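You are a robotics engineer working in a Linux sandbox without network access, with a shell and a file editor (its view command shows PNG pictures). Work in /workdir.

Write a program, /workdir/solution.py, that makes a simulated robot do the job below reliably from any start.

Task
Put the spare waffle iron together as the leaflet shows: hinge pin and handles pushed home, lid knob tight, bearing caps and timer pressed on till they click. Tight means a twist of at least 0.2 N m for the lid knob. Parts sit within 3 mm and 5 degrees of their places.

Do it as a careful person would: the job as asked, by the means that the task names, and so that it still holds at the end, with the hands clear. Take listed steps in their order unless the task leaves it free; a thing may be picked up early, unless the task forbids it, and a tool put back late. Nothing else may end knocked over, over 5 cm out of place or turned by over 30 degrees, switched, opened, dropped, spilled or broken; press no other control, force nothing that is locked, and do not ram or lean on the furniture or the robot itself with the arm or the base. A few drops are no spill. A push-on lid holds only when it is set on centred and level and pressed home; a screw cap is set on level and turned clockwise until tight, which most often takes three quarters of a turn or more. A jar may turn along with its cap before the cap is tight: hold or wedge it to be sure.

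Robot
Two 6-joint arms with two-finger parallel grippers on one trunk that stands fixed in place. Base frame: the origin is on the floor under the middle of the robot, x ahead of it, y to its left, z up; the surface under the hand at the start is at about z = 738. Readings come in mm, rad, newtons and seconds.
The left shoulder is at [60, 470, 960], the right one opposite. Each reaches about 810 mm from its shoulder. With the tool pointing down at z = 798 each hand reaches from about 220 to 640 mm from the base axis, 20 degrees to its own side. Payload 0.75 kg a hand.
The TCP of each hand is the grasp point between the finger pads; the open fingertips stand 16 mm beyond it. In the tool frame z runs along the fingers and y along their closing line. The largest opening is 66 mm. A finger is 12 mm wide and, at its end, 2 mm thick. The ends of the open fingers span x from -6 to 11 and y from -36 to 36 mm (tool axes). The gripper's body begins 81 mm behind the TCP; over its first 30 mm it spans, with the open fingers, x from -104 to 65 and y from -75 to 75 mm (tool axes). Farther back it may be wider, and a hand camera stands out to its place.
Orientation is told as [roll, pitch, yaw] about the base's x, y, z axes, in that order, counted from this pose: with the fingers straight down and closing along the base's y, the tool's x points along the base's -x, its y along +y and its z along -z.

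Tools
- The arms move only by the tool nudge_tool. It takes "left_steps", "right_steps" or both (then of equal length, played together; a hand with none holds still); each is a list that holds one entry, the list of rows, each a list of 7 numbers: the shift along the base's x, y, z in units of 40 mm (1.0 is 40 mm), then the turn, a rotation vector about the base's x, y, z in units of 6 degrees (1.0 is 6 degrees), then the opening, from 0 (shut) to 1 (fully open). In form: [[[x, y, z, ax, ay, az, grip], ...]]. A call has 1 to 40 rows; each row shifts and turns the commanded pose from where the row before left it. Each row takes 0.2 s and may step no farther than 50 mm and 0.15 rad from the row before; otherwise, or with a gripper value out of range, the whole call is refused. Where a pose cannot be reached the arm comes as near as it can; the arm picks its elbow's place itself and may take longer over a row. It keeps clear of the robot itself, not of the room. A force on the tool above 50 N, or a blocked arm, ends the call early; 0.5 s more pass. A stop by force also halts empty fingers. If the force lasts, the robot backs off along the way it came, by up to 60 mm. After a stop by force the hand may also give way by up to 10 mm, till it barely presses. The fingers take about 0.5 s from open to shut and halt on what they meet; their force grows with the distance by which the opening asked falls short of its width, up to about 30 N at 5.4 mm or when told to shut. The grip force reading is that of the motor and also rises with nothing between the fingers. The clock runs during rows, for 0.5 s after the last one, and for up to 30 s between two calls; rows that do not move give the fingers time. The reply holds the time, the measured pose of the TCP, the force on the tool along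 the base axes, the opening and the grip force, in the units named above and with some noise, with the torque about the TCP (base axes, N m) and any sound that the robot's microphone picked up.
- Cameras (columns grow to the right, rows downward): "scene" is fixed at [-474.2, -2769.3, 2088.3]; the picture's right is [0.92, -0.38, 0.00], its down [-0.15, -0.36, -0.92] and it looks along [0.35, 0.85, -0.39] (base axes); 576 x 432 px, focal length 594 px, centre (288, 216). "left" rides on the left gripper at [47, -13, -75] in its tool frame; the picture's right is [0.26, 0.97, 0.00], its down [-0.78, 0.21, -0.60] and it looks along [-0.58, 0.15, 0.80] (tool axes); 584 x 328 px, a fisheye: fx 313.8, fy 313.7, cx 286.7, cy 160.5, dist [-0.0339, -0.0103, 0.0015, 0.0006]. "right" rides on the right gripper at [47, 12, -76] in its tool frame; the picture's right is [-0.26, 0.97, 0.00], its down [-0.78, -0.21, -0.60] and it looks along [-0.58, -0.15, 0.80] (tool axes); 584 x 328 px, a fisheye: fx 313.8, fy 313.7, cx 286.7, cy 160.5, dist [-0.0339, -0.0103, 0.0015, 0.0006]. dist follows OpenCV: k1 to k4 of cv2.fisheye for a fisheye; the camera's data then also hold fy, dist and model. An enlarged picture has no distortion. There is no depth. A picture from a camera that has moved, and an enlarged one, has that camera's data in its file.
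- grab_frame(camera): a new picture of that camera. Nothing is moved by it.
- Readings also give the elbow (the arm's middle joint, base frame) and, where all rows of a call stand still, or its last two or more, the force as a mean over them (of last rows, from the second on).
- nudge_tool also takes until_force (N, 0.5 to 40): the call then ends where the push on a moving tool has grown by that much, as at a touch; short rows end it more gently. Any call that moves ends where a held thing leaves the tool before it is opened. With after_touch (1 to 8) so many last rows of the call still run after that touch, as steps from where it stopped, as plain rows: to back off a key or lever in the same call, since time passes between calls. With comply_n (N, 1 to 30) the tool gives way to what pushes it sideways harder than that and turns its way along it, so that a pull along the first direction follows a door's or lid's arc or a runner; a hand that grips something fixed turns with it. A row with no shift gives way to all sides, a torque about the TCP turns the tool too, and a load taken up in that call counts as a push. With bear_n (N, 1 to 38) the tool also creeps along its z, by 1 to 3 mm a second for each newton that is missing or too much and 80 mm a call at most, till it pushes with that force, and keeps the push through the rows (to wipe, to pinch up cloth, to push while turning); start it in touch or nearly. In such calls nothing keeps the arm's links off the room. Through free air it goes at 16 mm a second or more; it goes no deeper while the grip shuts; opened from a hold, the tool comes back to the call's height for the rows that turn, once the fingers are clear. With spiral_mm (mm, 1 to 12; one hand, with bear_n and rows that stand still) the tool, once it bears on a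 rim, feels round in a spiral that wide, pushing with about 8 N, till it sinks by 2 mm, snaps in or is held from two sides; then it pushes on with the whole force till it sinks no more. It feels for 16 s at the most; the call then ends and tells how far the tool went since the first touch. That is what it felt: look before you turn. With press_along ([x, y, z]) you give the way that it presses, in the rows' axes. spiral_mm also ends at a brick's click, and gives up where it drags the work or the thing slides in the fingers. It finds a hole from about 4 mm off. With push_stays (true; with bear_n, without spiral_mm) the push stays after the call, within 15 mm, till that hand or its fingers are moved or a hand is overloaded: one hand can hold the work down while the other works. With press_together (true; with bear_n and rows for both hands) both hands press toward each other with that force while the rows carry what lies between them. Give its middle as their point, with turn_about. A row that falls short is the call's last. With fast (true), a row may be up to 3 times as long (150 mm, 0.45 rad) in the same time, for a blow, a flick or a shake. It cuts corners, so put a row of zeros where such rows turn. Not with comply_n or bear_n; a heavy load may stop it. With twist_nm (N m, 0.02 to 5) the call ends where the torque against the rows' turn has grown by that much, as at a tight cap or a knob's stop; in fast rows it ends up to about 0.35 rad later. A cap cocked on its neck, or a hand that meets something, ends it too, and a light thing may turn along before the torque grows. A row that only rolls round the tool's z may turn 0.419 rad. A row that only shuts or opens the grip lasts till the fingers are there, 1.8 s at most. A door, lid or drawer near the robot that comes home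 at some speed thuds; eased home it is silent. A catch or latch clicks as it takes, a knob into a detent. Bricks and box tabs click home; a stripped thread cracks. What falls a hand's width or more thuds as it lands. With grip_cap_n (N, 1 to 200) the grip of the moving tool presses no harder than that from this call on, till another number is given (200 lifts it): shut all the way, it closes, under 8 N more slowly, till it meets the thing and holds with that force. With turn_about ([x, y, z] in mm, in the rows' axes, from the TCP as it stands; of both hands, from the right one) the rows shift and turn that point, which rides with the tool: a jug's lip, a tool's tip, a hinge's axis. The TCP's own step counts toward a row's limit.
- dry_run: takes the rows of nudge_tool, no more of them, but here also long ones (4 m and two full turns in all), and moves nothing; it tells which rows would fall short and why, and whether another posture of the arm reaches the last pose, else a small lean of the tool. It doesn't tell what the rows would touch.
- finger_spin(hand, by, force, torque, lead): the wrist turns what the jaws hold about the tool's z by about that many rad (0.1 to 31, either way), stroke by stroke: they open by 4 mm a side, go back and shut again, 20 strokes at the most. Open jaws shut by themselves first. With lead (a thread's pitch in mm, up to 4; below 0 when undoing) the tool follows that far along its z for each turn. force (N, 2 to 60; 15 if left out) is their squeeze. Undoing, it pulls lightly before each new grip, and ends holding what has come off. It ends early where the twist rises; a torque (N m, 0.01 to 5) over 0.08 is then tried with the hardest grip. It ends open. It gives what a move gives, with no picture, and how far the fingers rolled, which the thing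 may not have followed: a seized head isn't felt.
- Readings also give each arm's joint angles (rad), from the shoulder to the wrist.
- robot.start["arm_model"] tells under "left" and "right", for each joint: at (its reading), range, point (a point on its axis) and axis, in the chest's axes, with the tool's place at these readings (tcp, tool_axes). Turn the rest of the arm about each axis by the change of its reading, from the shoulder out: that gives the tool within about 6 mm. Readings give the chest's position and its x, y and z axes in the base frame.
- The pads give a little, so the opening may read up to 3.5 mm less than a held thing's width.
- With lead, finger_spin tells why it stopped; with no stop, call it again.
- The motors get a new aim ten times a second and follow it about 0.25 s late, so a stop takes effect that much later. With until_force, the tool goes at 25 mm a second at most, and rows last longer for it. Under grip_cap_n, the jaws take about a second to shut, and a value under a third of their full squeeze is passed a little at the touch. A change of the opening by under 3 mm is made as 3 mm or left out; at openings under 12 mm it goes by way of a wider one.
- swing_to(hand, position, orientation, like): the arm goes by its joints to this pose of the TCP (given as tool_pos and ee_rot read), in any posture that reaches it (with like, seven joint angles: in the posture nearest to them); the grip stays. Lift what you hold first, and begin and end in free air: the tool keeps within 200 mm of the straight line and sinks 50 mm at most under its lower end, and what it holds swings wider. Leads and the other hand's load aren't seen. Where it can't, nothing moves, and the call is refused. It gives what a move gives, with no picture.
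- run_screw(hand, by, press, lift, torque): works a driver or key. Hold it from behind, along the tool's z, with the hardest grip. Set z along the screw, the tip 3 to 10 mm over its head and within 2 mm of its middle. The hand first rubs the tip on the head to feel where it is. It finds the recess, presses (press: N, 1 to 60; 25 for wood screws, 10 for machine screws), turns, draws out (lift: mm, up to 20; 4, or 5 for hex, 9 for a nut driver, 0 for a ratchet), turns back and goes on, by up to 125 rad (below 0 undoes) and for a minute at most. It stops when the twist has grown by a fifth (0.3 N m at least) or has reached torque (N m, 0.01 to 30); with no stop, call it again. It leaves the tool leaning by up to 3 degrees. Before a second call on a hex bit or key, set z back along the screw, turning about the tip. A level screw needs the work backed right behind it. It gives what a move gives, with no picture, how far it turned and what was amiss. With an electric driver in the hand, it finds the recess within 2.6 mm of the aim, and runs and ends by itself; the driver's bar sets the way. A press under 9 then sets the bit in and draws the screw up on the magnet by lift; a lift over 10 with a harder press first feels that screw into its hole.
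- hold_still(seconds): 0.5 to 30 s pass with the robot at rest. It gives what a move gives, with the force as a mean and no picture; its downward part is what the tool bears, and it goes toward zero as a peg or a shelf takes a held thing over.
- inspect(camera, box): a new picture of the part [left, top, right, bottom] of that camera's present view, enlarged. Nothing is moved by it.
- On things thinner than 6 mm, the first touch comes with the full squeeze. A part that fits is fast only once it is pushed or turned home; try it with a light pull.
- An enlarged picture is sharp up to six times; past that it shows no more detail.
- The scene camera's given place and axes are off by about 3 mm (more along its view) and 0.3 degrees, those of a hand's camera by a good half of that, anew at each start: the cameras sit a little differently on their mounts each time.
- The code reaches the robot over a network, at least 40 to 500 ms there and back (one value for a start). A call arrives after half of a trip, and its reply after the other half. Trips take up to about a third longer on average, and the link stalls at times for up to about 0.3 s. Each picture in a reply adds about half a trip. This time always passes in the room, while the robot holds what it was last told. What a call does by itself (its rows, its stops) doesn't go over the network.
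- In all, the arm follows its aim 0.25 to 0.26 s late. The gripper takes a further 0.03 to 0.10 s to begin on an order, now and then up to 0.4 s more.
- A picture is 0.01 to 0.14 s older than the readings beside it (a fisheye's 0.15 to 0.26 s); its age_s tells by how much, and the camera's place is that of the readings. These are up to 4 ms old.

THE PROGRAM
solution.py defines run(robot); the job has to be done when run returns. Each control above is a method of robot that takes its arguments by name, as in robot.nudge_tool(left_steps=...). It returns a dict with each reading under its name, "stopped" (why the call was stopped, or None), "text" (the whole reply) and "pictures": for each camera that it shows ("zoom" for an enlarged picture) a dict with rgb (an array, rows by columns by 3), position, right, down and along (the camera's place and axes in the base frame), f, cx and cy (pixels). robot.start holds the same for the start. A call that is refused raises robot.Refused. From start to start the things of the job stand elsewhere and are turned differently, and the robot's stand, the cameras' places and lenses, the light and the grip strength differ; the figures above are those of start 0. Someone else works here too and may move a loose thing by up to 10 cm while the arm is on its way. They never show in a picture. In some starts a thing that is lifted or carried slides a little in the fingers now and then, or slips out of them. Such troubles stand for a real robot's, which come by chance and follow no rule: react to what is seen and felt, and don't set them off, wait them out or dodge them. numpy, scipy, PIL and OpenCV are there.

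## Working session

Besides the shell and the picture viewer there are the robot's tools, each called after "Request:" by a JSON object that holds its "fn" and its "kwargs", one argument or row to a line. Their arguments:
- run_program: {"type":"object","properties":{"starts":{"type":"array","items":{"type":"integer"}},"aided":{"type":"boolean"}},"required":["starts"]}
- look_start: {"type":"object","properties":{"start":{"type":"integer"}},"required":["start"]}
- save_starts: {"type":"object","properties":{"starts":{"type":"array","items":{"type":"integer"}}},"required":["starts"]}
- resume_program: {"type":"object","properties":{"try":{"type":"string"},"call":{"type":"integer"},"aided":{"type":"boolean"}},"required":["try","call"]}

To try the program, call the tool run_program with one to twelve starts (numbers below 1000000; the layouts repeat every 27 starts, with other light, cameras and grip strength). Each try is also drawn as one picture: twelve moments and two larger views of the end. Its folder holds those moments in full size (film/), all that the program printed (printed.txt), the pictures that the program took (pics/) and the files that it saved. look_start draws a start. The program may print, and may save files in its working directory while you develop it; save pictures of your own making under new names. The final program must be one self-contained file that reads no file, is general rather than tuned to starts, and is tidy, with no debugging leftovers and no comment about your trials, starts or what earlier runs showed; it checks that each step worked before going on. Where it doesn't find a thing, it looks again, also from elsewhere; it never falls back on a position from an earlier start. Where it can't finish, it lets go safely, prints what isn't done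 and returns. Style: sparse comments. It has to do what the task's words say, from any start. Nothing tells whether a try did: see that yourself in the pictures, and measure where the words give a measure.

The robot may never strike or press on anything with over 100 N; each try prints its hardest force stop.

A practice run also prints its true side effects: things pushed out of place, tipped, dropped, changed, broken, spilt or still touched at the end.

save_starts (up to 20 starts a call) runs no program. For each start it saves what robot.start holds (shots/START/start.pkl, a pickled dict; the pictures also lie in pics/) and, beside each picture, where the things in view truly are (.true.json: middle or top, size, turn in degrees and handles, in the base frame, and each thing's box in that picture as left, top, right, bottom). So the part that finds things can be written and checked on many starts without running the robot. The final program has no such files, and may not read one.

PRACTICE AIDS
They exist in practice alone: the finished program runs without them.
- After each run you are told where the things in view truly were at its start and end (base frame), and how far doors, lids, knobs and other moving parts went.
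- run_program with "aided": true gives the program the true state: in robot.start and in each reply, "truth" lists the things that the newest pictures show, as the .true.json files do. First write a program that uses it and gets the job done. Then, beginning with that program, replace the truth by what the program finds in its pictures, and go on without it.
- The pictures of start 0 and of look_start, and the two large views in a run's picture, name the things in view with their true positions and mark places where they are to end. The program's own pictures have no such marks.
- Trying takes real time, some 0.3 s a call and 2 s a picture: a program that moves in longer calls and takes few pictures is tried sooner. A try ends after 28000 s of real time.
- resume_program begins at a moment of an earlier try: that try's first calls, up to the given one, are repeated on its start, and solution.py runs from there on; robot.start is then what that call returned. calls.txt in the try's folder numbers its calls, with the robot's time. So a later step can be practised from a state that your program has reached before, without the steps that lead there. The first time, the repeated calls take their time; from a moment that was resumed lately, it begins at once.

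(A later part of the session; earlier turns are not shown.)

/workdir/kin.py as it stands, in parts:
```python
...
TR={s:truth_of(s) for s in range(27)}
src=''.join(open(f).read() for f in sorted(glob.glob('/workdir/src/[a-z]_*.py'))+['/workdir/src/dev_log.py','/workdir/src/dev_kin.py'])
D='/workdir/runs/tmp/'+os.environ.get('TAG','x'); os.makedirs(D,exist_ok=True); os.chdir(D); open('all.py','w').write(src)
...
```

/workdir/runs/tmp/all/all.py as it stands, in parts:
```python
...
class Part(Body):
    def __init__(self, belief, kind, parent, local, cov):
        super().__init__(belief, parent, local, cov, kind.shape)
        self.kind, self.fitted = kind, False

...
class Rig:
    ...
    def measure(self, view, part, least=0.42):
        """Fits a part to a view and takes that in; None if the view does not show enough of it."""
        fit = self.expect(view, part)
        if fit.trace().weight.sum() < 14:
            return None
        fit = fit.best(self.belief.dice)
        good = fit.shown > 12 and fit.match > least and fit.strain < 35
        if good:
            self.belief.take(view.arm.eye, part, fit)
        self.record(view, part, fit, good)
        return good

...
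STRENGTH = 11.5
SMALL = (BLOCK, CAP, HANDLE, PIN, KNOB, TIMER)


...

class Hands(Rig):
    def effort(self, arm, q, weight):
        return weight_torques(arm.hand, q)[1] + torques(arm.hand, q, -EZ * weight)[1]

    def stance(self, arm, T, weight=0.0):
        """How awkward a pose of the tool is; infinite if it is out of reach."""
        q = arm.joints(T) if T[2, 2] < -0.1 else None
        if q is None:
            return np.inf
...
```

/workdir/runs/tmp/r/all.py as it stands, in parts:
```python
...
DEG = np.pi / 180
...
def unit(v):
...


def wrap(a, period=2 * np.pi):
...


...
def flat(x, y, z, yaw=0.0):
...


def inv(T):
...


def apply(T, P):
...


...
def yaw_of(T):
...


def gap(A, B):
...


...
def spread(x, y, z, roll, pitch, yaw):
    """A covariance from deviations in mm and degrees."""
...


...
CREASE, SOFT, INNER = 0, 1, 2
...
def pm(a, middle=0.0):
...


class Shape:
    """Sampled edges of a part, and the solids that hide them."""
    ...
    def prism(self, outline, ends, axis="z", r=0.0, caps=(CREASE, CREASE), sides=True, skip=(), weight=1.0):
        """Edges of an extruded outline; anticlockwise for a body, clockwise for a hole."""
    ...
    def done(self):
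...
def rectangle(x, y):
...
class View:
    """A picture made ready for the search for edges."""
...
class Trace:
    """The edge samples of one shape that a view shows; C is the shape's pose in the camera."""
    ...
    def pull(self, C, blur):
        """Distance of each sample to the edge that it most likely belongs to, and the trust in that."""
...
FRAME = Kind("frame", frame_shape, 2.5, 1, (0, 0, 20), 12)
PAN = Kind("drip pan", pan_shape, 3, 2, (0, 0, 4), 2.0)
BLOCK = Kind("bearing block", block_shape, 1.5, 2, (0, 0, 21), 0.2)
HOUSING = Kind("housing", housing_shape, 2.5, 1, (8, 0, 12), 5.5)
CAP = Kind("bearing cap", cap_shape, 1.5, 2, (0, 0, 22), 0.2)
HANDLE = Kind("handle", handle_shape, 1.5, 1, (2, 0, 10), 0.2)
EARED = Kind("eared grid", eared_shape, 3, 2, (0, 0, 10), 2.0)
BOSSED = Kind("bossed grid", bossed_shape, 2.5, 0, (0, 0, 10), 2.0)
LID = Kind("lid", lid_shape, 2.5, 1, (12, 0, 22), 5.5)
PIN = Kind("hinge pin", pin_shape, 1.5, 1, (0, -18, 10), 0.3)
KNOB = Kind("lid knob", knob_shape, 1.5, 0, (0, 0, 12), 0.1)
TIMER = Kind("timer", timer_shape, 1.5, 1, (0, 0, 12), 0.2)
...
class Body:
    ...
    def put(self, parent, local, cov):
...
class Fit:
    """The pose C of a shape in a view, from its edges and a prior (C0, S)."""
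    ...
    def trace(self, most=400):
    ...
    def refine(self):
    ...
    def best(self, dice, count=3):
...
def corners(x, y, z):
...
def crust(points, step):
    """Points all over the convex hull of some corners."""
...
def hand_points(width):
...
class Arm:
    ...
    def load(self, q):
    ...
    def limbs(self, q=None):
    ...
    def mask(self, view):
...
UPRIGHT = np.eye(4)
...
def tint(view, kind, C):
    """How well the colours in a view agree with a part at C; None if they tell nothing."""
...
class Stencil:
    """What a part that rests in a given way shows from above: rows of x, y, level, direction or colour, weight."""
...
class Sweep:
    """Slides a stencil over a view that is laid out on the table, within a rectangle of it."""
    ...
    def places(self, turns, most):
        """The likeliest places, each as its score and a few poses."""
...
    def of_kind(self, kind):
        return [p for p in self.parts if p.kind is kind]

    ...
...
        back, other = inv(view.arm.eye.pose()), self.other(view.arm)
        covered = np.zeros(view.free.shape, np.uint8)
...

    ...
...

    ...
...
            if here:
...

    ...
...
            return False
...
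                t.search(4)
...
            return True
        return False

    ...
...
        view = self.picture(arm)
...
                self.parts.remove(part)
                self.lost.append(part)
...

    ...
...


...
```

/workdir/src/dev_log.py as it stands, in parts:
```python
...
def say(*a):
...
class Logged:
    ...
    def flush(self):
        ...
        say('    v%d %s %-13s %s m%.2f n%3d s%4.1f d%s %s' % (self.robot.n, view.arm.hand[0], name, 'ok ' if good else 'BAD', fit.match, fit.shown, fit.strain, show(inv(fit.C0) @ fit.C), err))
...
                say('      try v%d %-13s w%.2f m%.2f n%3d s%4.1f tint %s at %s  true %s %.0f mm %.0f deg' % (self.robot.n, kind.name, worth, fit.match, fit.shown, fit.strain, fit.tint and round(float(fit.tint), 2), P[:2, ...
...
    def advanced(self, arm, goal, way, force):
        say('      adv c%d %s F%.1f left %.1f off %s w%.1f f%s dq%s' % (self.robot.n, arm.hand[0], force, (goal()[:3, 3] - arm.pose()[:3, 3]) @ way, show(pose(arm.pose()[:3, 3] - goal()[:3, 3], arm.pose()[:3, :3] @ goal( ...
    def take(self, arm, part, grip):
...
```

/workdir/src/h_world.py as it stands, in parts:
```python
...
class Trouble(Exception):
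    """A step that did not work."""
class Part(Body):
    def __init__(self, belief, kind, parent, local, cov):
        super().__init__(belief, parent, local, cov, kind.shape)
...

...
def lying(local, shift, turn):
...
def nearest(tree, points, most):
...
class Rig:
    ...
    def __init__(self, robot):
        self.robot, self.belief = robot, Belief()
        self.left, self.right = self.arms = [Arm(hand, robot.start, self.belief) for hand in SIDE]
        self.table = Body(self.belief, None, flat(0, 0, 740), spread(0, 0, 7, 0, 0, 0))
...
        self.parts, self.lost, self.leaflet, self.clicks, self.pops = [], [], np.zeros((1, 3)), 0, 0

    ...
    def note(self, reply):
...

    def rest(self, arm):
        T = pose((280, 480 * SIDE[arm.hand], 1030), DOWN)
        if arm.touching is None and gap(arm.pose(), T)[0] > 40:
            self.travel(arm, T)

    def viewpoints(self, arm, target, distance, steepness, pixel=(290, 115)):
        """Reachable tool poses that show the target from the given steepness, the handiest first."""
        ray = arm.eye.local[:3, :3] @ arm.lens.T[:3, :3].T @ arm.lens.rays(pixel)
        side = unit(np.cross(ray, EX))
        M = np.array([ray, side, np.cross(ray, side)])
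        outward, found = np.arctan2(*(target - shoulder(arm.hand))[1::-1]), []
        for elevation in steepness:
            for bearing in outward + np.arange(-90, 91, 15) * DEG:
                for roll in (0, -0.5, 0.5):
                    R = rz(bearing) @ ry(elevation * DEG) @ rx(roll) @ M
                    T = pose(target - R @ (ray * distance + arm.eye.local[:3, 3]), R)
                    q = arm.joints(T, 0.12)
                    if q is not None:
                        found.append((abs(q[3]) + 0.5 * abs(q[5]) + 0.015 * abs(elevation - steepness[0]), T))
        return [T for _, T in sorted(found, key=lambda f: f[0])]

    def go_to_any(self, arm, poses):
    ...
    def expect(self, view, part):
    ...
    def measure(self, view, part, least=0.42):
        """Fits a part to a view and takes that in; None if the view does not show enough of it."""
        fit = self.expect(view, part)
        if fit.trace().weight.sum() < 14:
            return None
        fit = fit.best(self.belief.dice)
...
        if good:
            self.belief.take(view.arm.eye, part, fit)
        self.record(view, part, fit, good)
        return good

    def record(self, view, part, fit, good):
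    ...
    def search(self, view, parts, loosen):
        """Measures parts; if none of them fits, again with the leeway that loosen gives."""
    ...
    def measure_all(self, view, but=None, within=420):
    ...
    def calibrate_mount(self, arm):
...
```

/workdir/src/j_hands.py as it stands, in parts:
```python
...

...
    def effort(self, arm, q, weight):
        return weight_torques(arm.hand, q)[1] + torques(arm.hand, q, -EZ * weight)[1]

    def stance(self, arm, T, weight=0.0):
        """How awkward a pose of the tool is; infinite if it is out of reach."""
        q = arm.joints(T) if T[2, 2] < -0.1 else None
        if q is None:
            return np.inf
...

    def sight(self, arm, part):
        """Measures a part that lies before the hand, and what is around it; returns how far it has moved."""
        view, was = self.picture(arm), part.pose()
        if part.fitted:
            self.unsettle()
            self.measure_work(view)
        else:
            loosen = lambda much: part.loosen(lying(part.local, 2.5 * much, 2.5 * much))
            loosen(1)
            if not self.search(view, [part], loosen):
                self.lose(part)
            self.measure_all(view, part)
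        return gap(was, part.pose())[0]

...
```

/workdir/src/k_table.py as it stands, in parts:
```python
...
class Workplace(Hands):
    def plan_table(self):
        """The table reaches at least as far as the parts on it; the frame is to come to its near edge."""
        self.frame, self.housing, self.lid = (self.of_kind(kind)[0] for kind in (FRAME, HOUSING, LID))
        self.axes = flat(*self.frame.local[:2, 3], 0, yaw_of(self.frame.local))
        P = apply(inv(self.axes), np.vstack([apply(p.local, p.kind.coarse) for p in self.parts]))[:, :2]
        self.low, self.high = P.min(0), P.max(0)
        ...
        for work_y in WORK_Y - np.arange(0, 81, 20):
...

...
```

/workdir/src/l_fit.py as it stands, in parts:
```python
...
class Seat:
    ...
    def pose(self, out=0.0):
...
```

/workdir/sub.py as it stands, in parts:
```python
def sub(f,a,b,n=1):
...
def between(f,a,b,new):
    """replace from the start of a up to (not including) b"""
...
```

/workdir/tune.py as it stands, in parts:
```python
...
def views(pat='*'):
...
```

View /workdir/tmp/a.png

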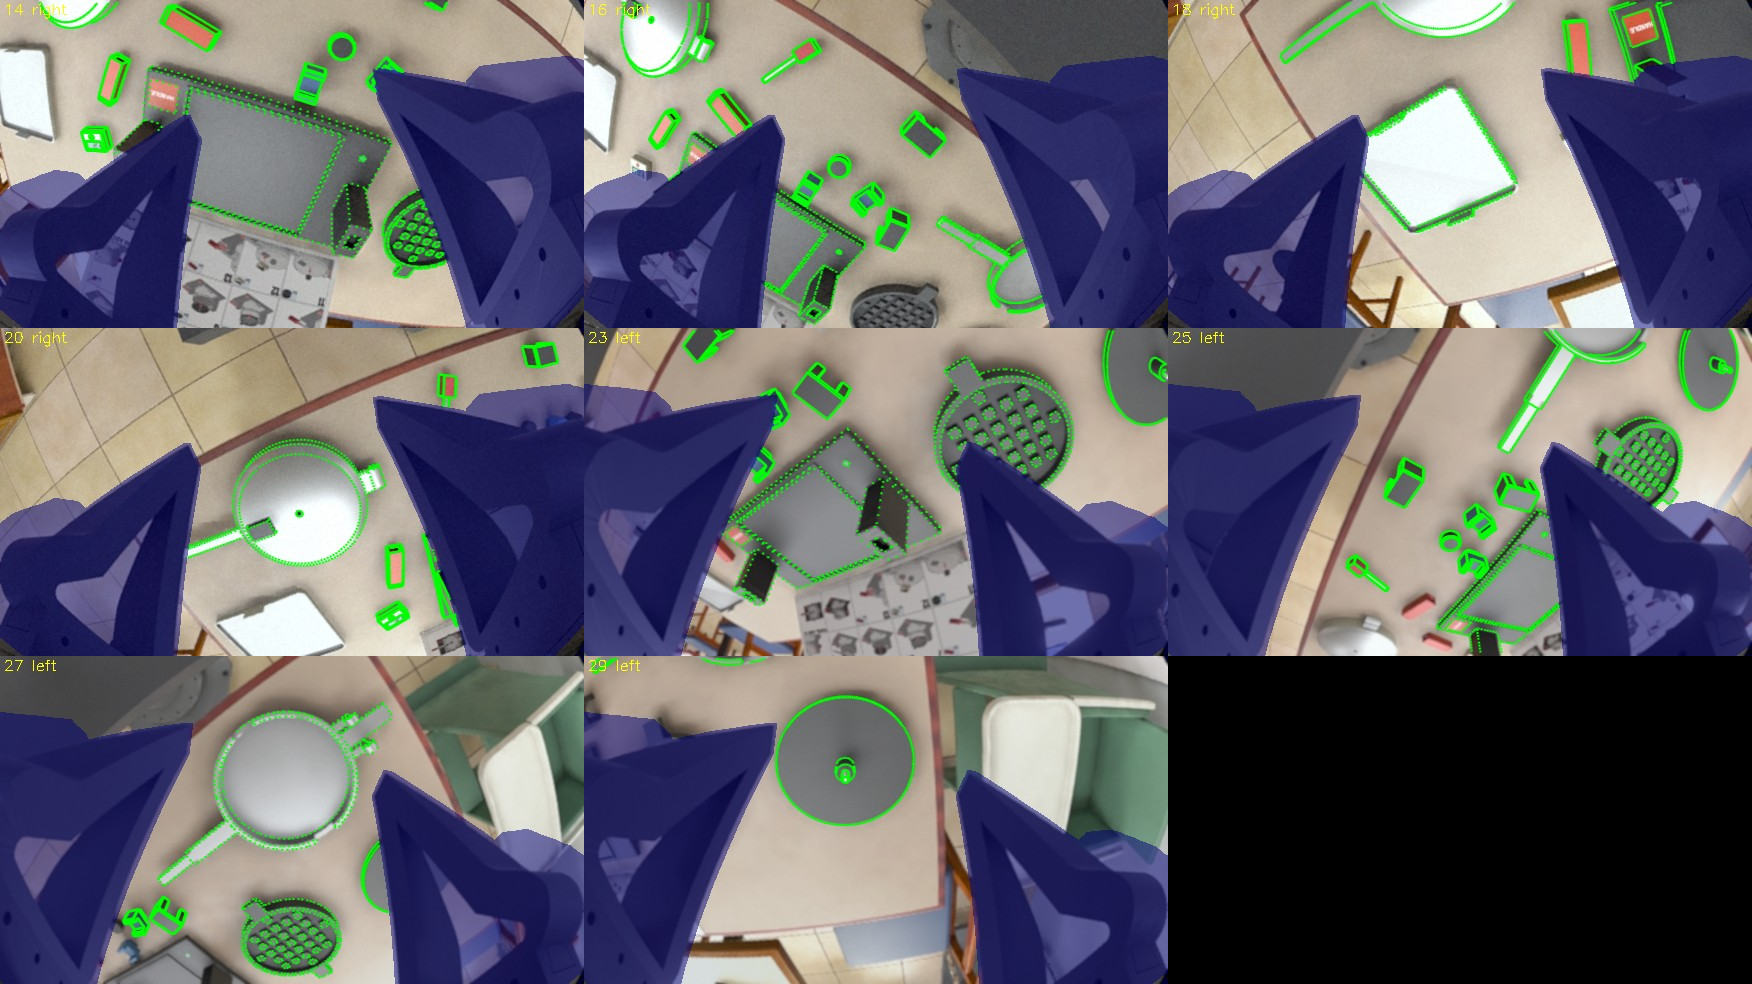

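```bash
cd /workdir; cat tmp/kin_all.txt; mv src/l_job.py src/m_job.py; mv src/k_fit.py src/l_fit.py; mv src/j_table.py src/k_table.py; mv src/i_hands.py src/j_hands.py; cat > src/i_survey.py <<'EOF'


# ---------------------------------------------------------------- looking over the table

LARGE = (FRAME, EARED, BOSSED, LID, HOUSING, PAN)
SMALL = (BLOCK, HANDLE, PIN, TIMER, CAP, KNOB)
PAIRS = (BLOCK, HANDLE, CAP)
LOOKS = {"right": ((400, -560), (690, -620), (640, -360), (590, -150), (380, -260), (380, -80)),
         "left": ((400, 260), (680, 380), (630, 140), (560, -80), (380, -20))}
STENCILS = {}


def mouth_shape():
    s = Shape(1.0)
    s.prism(rectangle(pm(8), pm(6.1, 10))[::-1], (-35.6, 20), "x", caps=(CREASE, None), sides=False)
    return s.done()


MOUTH = mouth_shape()


class Finder(Rig):
    def of_kind(self, kind):
        return [p for p in self.parts if p.kind is kind]

    def missing(self):
        return [k for k in LARGE + SMALL if len(self.of_kind(k)) < 1 + (k in PAIRS)]

    def unexplained(self, view):
        """The pixels that show no known thing."""
        back, other = inv(view.arm.eye.pose()), self.other(view.arm)
        covered = np.zeros(view.free.shape, np.uint8)
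        clouds = [(apply(p.pose(), p.kind.coarse), 7) for p in self.parts] + [
            (self.leaflet, 11), (apply(other.pose(), hand_points(66)), 15), (other.limbs(), 45)]
        for P, radius in clouds:
            P = apply(back, P)
            P = P[P[:, 2] > 20]
            sizes = radius * view.cam.f[0] / np.linalg.norm(P, axis=1)
            for uv, size in zip(view.cam.pixels(P).round().astype(int).tolist(), sizes.round().astype(int).tolist()):
                cv2.circle(covered, uv, size, 1, -1)
        return covered == 0

    def candidates(self, view, kind, free):
        if kind not in STENCILS:
            STENCILS[kind] = Stencil(kind, UPRIGHT)
        eye = inv(self.table.pose()) @ view.arm.eye.pose()
        low, high = np.maximum(eye[:2, 3] - 430, (210, -860)), np.minimum(eye[:2, 3] + 430, (880, 620))
        sweep = Sweep(view, inv(eye), STENCILS[kind], low, high, free)
        return sweep.places(kind.turns, 2 if kind in LARGE else 3)

    def trial(self, view, kind, local, leeway):
        """Fits a kind of part near a place in the view; returns how likely it is there, and the fit."""
        probe = self.probe
        probe.kind, probe.shape = kind, kind.shape
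        probe.put(self.table, local, lying(local, 60, 30))
        wide = self.expect(view, probe)
        sight, up = unit(kind.shape.middle - inv(wide.C0)[:3, 3]), local[2, :3]
        pinned = np.zeros((6, 6))
        pinned[:3, :3] = (np.eye(3) - np.outer(sight, sight)) / leeway ** 2
        pinned[3:, 3:] = np.outer(up, up) * (kind.shape.size / leeway) ** 2
        S = np.linalg.inv(np.linalg.inv(wide.S) + pinned)
        wide.C = Fit(view, kind.shape, wide.C0, (S + S.T) / 2, wide.others).best(self.belief.dice).C
        fit = wide.refine()
        if fit.shown < (60 if kind in LARGE else 10) or fit.strain > 30:
            return 0.0, fit
        fit.tint = tint(view, kind, fit.C)
        fit.local = level(inv(self.table.pose()) @ view.arm.eye.pose() @ fit.C, local)
        return fit.worth() - (0 if fit.tint is None else 0.6 * max(0.0, 0.7 - fit.tint)), fit

    def adopt(self, view, kind, local, fit):
        part = next((p for p in self.lost if p.kind is kind), None)
        if part is None:
            part = Part(self.belief, kind, self.table, local, lying(local, 60, 30))
        else:
            self.lost.remove(part)
            part.put(self.table, local, lying(local, 60, 30))
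        self.belief.take(view.arm.eye, part, fit)
        part.trust, part.sense = 1, 0.0
        self.parts.append(part)
        self.record(view, part, fit, True)
        self.check_ends(view, part)
        if kind is FRAME and len(self.leaflet) == 1:
            self.leaflet = apply(part.pose(), crust(corners(pm(260), (135, 345), (0, 275)), 12.0))

    def crowded(self, kind, local):
        P = apply(self.table.pose() @ local, kind.coarse)
        return any((nearest(cKDTree(apply(p.pose(), p.kind.coarse)[:, :2]), P[:, :2], 6) < 6).mean() > 0.2
                   for p in self.parts if p.parent is self.table)

    def find_large(self, view):
        while True:
            free = self.unexplained(view)
            trials = [(*self.trial(view, kind, T, 5.0), kind, T) for kind in self.missing() if kind in LARGE
                      for score, poses in self.candidates(view, kind, free) if score > 0.2 for T in poses]
            self.noted(view, trials)
            worth, fit, kind, T = max(trials, key=lambda t: t[0], default=(0,) * 4)
            if worth < 0.52:
                return
            self.adopt(view, kind, T, fit)

    def find_small(self, view):
        """Each place that may show a small part is enlarged, and all kinds that come into question are tried on it."""
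        free, arm = self.unexplained(view), view.arm
        hints = [(score, kind, T) for kind in self.missing() if kind in SMALL
                 for score, poses in self.candidates(view, kind, free) if score > 0.45 for T in poses]
        for _, _, at in sorted(hints, key=lambda h: -h[0]):
            here = [h for h in hints if gap(h[2], at)[0] < 25]
            hints = [h for h in hints if gap(h[2], at)[0] >= 25]
            here = [(kind, T) for _, kind, T in here if kind in self.missing() and not self.crowded(kind, T)]
            if here:
                close = self.picture(arm, apply(self.table.pose() @ at, (0, 0, 15)), 130)
                trials = [(*self.trial(close, kind, T, 3.0), kind, T) for kind, T in here]
                self.noted(close, trials)
                worth, fit, kind, T = max(trials, key=lambda t: t[0])
                if worth > 0.52:
                    self.adopt(close, kind, T, fit)

    def noted(self, view, trials):
        pass

    def check_ends(self, view, part):
        """A handle is open at one end only; True if it turns out to lie the other way round."""
        if part.kind is not HANDLE:
            return False
        fit, flip = self.expect(view, part), flat(0, 0, 0, np.pi)
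        for k, C in ((1, fit.C), (-1, fit.C @ flip)):
            sight = inv(C)[:3, 3] - (-37, 0, 10)
            pixels = -unit(sight)[0] * 12 * view.cam.f[0] / np.linalg.norm(sight)
            t = Trace(view, MOUTH, C, fit.others)
            if pixels > 6 and len(t.uv) > 35:
                t.search(4)
                shown = t.pull(C, 1.0 + pixels / 30)[1].mean()
                part.sense += k * (shown - 0.4) * min(pixels / 15, 1.5)
                self.noted_end(view, part, k, pixels, shown)
        if part.sense < 0:
            part.sense = -part.sense
            part.put(part.parent, part.local @ flip, spread(1.5, 1.5, 0.5, 0.5, 0.5, 1.5))
            return True
        return False

    def noted_end(self, *a):
        pass

    def scan(self, arm):
        """Checks the known parts in a hand's view, and looks for the missing ones."""
        view = self.picture(arm)
        for part, seen in self.measure_all(view, within=640).items():
            part.trust = min(3, part.trust + (seen is True) - (seen is False and self.in_plain_view(view, part)))
            if part.trust <= 0 and not part.fitted:
                self.parts.remove(part)
                self.lost.append(part)
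        self.find_large(view)
        self.find_small(view)

    def in_plain_view(self, view, part):
        fit = self.expect(view, part)
        facing = part.shape.facing(inv(fit.C)[:3, 3])[1].sum()
        return len(fit.trace(9999).uv) > 0.5 * facing and np.linalg.norm(fit.C[:3, 3]) < 540

    def survey(self, every_look):
        """Looks over the table till all parts are found, each round from other places."""
        for turn in range(3):
            for arm in self.arms[::-1]:
                for spot in LOOKS[arm.hand]:
                    if self.missing() or every_look and turn == 0:
                        at = apply(self.table.pose(), (*spot + self.belief.dice.randn(2) * 45 * turn, 0))
                        if self.go_to_any(arm, self.viewpoints(arm, at, 450 - 40 * turn, (70, 60, 50), (290, 130))):
                            self.scan(arm)
                self.rest(arm)
        if self.missing():
            raise Trouble("not found: " + ", ".join(kind.name for kind in self.missing()))
EOF
python - <<'EOF'
from sub import *
sub('j_hands.py','SMALL = (BLOCK, CAP, HANDLE, PIN, KNOB, TIMER)\n','')
sub('j_hands.py','class Hands(Rig):','class Hands(Finder):')
s=open('src/j_hands.py').read(); i=s.index('    def rest(self'); j=s.index('    def sight(')
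blk=s[i:j]; open('src/j_hands.py','w').write(s[:i]+s[j:])
sub('h_world.py','    def viewpoints(',blk+'    def viewpoints(')
between('k_table.py','    def of_kind(','    def plan_table(','')
sub('h_world.py','self.kind, self.fitted = kind, False','self.kind, self.fitted, self.trust, self.sense = kind, False, 1, 0.0')
sub('h_world.py','''        self.parts, self.lost, self.leaflet''','''        self.probe = Part(self.belief, KNOB, self.table, np.eye(4), np.zeros((6, 6)))
        self.parts, self.lost, self.leaflet''')
sub('h_world.py','''        good = fit.shown > 12 and fit.match > least and fit.strain < 35''','''        good = bool(fit.shown > 12 and fit.match > least and fit.strain < 35)''')
sub('i_survey.py','''        fit.local = level(inv(self.table.pose()) @ view.arm.eye.pose() @ fit.C, local)
''','')
sub('dev_log.py','''    def advanced(self''','''    def noted(self, view, trials):
        for worth, fit, kind, T in sorted(trials, key=lambda t: -t[0])[:4]:
            if worth > 0.2:
                P = view.arm.eye.pose() @ fit.C
                k, B, _ = min(self.robot.truth, key=lambda t: np.linalg.norm(t[1][:2, 3] - P[:2, 3]), default=(kind, P, 0))
                say('      try v%d %-13s w%.2f m%.2f n%3d s%4.1f tint %s at %s  true %s %.0f mm %.0f deg' % (self.robot.n, kind.name, worth, fit.match, fit.shown, fit.strain, fit.tint and round(float(fit.tint), 2), P[:2, 3].round(), k.name, np.linalg.norm(B[:2, 3] - P[:2, 3]), wrap(yaw_of(P) - yaw_of(B), 2 * np.pi / (kind.turns or 99)) / DEG))
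    def noted_end(self, view, part, k, pixels, shown):
        say('      end v%d k%d px %.0f shown %.2f sense %.2f' % (self.robot.n, k, pixels, shown, part.sense))
    def advanced(self''')
EOF
cat > rep.py <<'EOF'
"""rep.py RUN : replays recorded survey views through the finder"""
import pickle,os,sys,glob
src=''.join(open(f).read() for f in sorted(glob.glob('/workdir/src/[a-z]_*.py'))+['/workdir/src/dev_log.py'])
os.makedirs('/workdir/runs/tmp/r',exist_ok=True); os.chdir('/workdir/runs/tmp/r'); open('all.py','w').write(src)
for f in glob.glob('v*.jpg'): os.remove(f)
exec(compile(src,'all.py','exec'))
run=sys.argv[1]; s=int(run.split('start')[1]); V=pickle.load(open(f'/workdir/runs/{run}/views.pkl','rb'))[:int(sys.argv[2])]
class Fake:
    n=0
f=Fake(); f.start=pickle.load(open(f'/workdir/shots/{s}/start.pkl','rb')); f.truth=[]
K={k.name:k for k in LARGE+SMALL}; allt={}
for v in V:
    for n,T in v.get('truth',[]): allt[n,tuple((T[:2,3]/10).round())]=(K[n],T,0)
f.truth=list(allt.values())
class Dev(Logged,Finder):
    def picture(self,arm,*a):
        view=View(self.v['pic']); view.arm=arm; arm.mask(view); 
        if getattr(self,'last',None) is self.v: return self.cur[1]
        self.last=self.v; self.flush(); self.cur=(f.n,view,[]); return view
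    def set_grip(self,arm,w): self.next()
    def next(self):
        self.v=V.pop(0); f.n=self.v['n']; self.note(self.v['reply'])
    def candidates(self,view,kind,free):
        t=time.process_time(); r=super().candidates(view,kind,free)
        say('   cand',kind.name,'%.2fs'%(time.process_time()-t),[(round(float(s),2),round(min(np.linalg.norm(B[:2,3]-P[0][:2,3]) for k,B,_ in f.truth if k is kind))) for s,P in r]); return r
w=Dev(f)
for arm in w.arms: w.calibrate_mount(arm)
while V:
    w.next(); say('=== view',f.n,w.v['hand'],'cpu %.0f'%time.process_time()); w.scan(w.left if w.v['hand']=='left' else w.right)
w.flush(); print('missing',[k.name for k in w.missing()],'cpu',time.process_time())
EOF
python rep.py 016_start24 12; grep -v "^    v.* ok" runs/tmp/r/out.txt | cut -c1-150 | head -90
```

```text
1 15 handle: no way to move the handle calls 364 pics 101 cpu 28 [ 405.12 -136.11]
11 15 ok calls 677 pics 214 cpu 56 [ 349.28 -130.  ]
2 15 ok calls 664 pics 209 cpu 46 [ 353.58 -130.  ]
3 15 ok calls 642 pics 206 cpu 43 [ 399.87 -130.  ]
5 15 ok calls 663 pics 206 cpu 46 [ 441.3  -132.49]
7 15 ok calls 679 pics 214 cpu 50 [ 378.42 -130.  ]
8 15 ok calls 661 pics 209 cpu 56 [ 366.41 -130.  ]
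13 15 ok calls 680 pics 214 cpu 59 [ 379.32 -130.  ]
missing ['lid'] cpu 39.139997519
=== view 14 right cpu 2
   cand frame 0.50s [(0.92, 8), (0.69, 9)]
   cand eared grid 0.26s [(0.66, 5), (0.61, 20)]
   cand bossed grid 0.12s [(0.82, 236), (0.65, 250)]
   cand lid 0.44s [(0.99, 680), (0.86, 660)]
   cand housing 0.40s [(0.46, 685), (0.47, 283)]
   cand drip pan 0.16s [(0.83, 475), (0.62, 458)]
      try v14 eared grid    w0.77 m0.77 n146 s 0.2 tint 0.95 at [616. 103.]  true eared grid 3 mm 1 deg
      try v14 eared grid    w0.77 m0.77 n146 s 0.1 tint 0.95 at [616. 103.]  true eared grid 3 mm 1 deg
      try v14 frame         w0.76 m0.76 n164 s 1.4 tint 0.75 at [ 634. -217.]  true frame 6 mm -0 deg
      try v14 frame         w0.75 m0.76 n164 s 1.5 tint 0.75 at [ 634. -217.]  true frame 6 mm -0 deg
   cand frame 0.37s [(0.91, 17), (0.66, 10)]
   cand bossed grid 0.12s [(0.47, 415), (0.46, 415)]
   cand lid 0.40s [(0.77, 477), (0.74, 528)]
   cand housing 0.35s [(0.46, 690), (0.43, 451)]
   cand drip pan 0.17s [(0.82, 476), (0.68, 449)]
      try v14 frame         w0.75 m0.77 n164 s 5.1 tint 0.75 at [ 640. -221.]  true frame 13 mm 0 deg
      try v14 frame         w0.74 m0.77 n164 s 5.1 tint 0.75 at [ 640. -221.]  true frame 13 mm 0 deg
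      try v14 drip pan      w0.61 m0.71 n206 s23.5 tint None at [ 626. -221.]  true frame 13 mm -0 deg
      try v14 drip pan      w0.61 m0.62 n185 s 1.9 tint None at [ 645. -205.]  true frame 13 mm -90 deg
   cand bossed grid 0.11s [(0.12, 679)]
   cand lid 0.39s [(0.5, 374), (0.51, 342)]
   cand housing 0.32s [(0.43, 781), (0.39, 675)]
   cand drip pan 0.16s [(0.9, 28), (0.6, 223)]
      try v14 drip pan      w0.65 m0.66 n106 s 0.9 tint None at [ 694. -686.]  true drip pan 3 mm -0 deg
      try v14 drip pan      w0.50 m0.52 n114 s 5.9 tint None at [ 689. -683.]  true drip pan 3 mm 90 deg
      try v14 housing       w0.33 m0.34 n158 s 1.9 tint None at [ 558. -413.]  true handle 46 mm 107 deg
      try v14 drip pan      w0.33 m0.34 n155 s 3.7 tint None at [ 628. -481.]  true handle 51 mm -61 deg
   cand bossed grid 0.11s [(0.12, 681)]
   cand lid 0.40s [(0.5, 343), (0.5, 366)]
   cand housing 0.33s [(0.38, 630), (0.37, 670)]
      try v14 housing       w0.32 m0.33 n160 s 0.8 tint None at [ 543. -403.]  true handle 64 mm 104 deg
      try v14 housing       w0.28 m0.29 n166 s 3.3 tint None at [ 546. -368.]  true handle 71 mm -163 deg
      try v14 housing       w0.26 m0.27 n153 s 1.8 tint None at [ 547. -401.]  true handle 63 mm -76 deg
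      try v14 lid           w0.25 m0.25 n195 s 1.9 tint 0.86 at [ 458. -220.]  true bearing block 42 mm -154 deg
   cand bearing block 0.98s [(0.75, 8), (0.39, 8), (0.35, 37)]
   cand handle 1.35s [(1.13, 7), (1.1, 7), (0.56, 26)]
   cand hinge pin 1.31s [(0.89, 446), (0.79, 421), (0.76, 372)]
   cand timer 1.45s [(0.66, 10), (0.44, 715), (0.41, 648)]
   cand bearing cap 0.86s [(0.63, 479), (0.58, 137), (0.51, 266)]
   cand lid knob 0.30s [(1.11, 6), (0.43, 35), (0.32, 375)]
      try v14 handle        w0.84 m0.84 n 58 s 0.3 tint 0.86 at [ 594. -448.]  true handle 5 mm -1 deg
      try v14 handle        w0.82 m0.83 n 55 s 0.5 tint 0.85 at [ 594. -448.]  true handle 5 mm 179 deg
      try v14 lid knob      w0.76 m0.77 n 46 s 1.7 tint 1.0 at [ 437. -169.]  true lid knob 8 mm 0 deg
      try v14 bearing cap   w0.46 m0.47 n 69 s 1.0 tint 0.7 at [ 446. -176.]  true lid knob 17 mm 70 deg
      try v14 bearing cap   w0.36 m0.43 n 55 s 0.9 tint 0.6 at [ 440. -180.]  true lid knob 14 mm 35 deg
      try v14 handle        w0.63 m0.63 n 68 s 0.5 tint 0.92 at [ 483. -348.]  true handle 5 mm -1 deg
      try v14 handle        w0.61 m0.61 n 66 s 0.4 tint 0.92 at [ 483. -348.]  true handle 5 mm 179 deg
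      try v14 handle        w0.35 m0.35 n 60 s 0.9 tint 0.75 at [ 479. -366.]  true handle 16 mm 179 deg
      try v14 hinge pin     w0.57 m0.63 n 33 s 6.1 tint 0.65 at [239. 113.]  true housing 178 mm 178 deg
      try v14 bearing block w0.67 m0.78 n 83 s 1.2 tint 0.52 at [ 490. -185.]  true bearing block 7 mm -1 deg
      try v14 timer         w0.56 m0.70 n 60 s 0.6 tint 0.47 at [ 711. -473.]  true timer 8 mm 2 deg
      try v14 bearing cap   w0.37 m0.63 n 54 s 1.8 tint 0.27 at [ 697. -462.]  true timer 10 mm 88 deg
      try v14 timer         w0.34 m0.68 n 60 s 0.4 tint 0.14 at [ 709. -473.]  true timer 6 mm -179 deg
=== view 16 right cpu 22
   cand bossed grid 0.10s [(0.33, 625), (0.31, 555)]
   cand lid 0.34s [(0.57, 515), (0.54, 517)]
   cand housing 0.27s [(0.43, 801), (0.3, 756)]
      try v16 housing       w0.53 m0.53 n120 s 1.0 tint None at [ 440. -554.]  true lid 8 mm 79 deg
      try v16 housing       w0.45 m0.46 n115 s 1.5 tint None at [ 440. -553.]  true lid 8 mm 55 deg
      try v16 housing       w0.31 m0.33 n118 s 5.6 tint None at [ 596. -469.]  true handle 22 mm -117 deg
      try v16 housing       w0.28 m0.30 n117 s 5.2 tint None at [ 601. -469.]  true handle 25 mm 63 deg
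   cand bossed grid 0.09s [(0.36, 621), (0.31, 555)]
   cand lid 0.35s [(0.58, 515), (0.58, 453)]
      try v16 lid           w0.30 m0.32 n149 s 3.3 tint 0.87 at [ 463. -108.]  true bearing block 26 mm -150 deg
      try v16 bossed grid   w0.28 m0.28 n125 s 2.1 tint 0.82 at [ 193. -123.]  true bearing cap 122 mm -0 deg
      try v16 bossed grid   w0.22 m0.35 n106 s 1.0 tint 0.49 at [253. -92.]  true bearing cap 67 mm -1 deg
      try v16 lid           w0.21 m0.21 n175 s 0.2 tint 1.0 at [307. -63.]  true bearing cap 56 mm 80 deg
   cand bearing block 0.71s [(0.74, 4), (0.25, 36), (0.21, 153)]
   cand bearing cap 0.64s [(0.98, 7), (0.93, 6), (0.82, 91)]
      try v16 bearing cap   w0.74 m0.75 n 58 s 1.9 tint 0.87 at [462. -43.]  true bearing cap 9 mm 0 deg
      try v16 bearing cap   w0.64 m0.65 n 62 s 1.4 tint 0.96 at [ 321. -115.]  true bearing cap 6 mm -1 deg
      try v16 bearing block w0.53 m0.63 n 67 s 0.5 tint 0.55 at [ 443. -108.]  true bearing block 7 mm -0 deg
=== view 18 right cpu 27
    v18 r housing       BAD m0.30 n199 s31.3 d(9.6 -4.4 0.1 | -0.1 -0.8 -0.7) err [  78.06 -796.38   -3.66] 76.9
   cand bossed grid 0.11s [(0.17, 1134), (0.14, 1126)]
   cand lid 0.36s [(0.54, 199), (0.52, 188)]
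      try v18 lid           w0.29 m0.33 n178 s 9.2 tint 0.7 at [ 519. -740.]  true drip pan 181 mm -127 deg
      try v18 lid           w0.26 m0.29 n172 s 7.9 tint 0.81 at [ 518. -740.]  true drip pan 181 mm -95 deg
      try v18 lid           w0.25 m0.35 n177 s 2.7 tint 0.55 at [ 385. -752.]  true lid 198 mm 129 deg
      try v18 lid           w0.23 m0.25 n168 s 4.1 tint 0.86 at [ 398. -750.]  true lid 194 mm 89 deg
=== view 20 right cpu 28
    v20 r housing       BAD m0.34 n154 s 8.3 d(-1.1 -3.6 -1.0 | -0.2 -0.0 0.6) err [  79.5  -797.56   -1.53] 77.1
   cand bossed grid 0.09s [(0.22, 919), (0.13, 824)]
   cand lid 0.33s [(0.73, 8), (0.48, 99)]
   cand housing 0.27s [(0.49, 805), (0.37, 676)]
      try v20 lid           w0.43 m0.61 n161 s 3.8 tint 0.42 at [ 441. -558.]  true lid 7 mm 0 deg
      try v20 housing       w0.42 m0.42 n159 s 1.5 tint None at [ 443. -559.]  true lid 9 mm 1 deg
      try v20 housing       w0.39 m0.41 n157 s 4.3 tint None at [ 442. -559.]  true lid 8 mm 179 deg
      try v20 housing       w0.38 m0.38 n172 s 1.3 tint None at [ 316. -426.]  true hinge pin 116 mm -152 deg
```

```bash
cd /workdir && ls && wc -l src/* && cat mk.sh && cat tmp/kin_all.txt | tail -40
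```

```text
__pycache__
alltruth.txt
bundle.py
calib.py
crop.py
dims1.pkl
errm.py
errm2.py
exp1.py
exp10.py
exp11.py
exp12.py
exp2.py
exp3.py
exp4.py
exp5.py
exp6.py
exp7.py
exp8.py
exp9.py
fing.py
kin.py
kin2.sh
lg.sh
m2.py
meas.py
mk.sh
mont.py
pics
plot.py
pmodels.py
rep.py
replay.py
res.py
runs
shots
showlog.py
solution.py
src
start0
sub.py
tmp
topview.py
tune.py
vv.py
   218 src/a_core.py
   182 src/b_shape.py
   113 src/c_edge.py
   167 src/d_parts.py
    39 src/dev_kin.py
   126 src/dev_log.py
    82 src/dev_min.py
   162 src/e_belief.py
   207 src/f_arm.py
   140 src/g_find.py
   348 src/h_world.py
   170 src/i_survey.py
   305 src/j_hands.py
   203 src/k_table.py
   242 src/l_fit.py
   297 src/m_job.py
  3001 total
#!/bin/bash
# usage: mk.sh extra files...
cat src/[a-z]_*.py "$@" > solution.py && python -m py_compile solution.py && wc -l solution.py
1 15 handle: no way to move the handle calls 364 pics 101 cpu 28 [ 405.12 -136.11]
11 15 ok calls 677 pics 214 cpu 56 [ 349.28 -130.  ]
2 15 ok calls 664 pics 209 cpu 46 [ 353.58 -130.  ]
3 15 ok calls 642 pics 206 cpu 43 [ 399.87 -130.  ]
5 15 ok calls 663 pics 206 cpu 46 [ 441.3  -132.49]
7 15 ok calls 679 pics 214 cpu 50 [ 378.42 -130.  ]
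8 15 ok calls 661 pics 209 cpu 56 [ 366.41 -130.  ]
13 15 ok calls 680 pics 214 cpu 59 [ 379.32 -130.  ]
14 15 ok calls 678 pics 214 cpu 61 [ 345. -130.]
```

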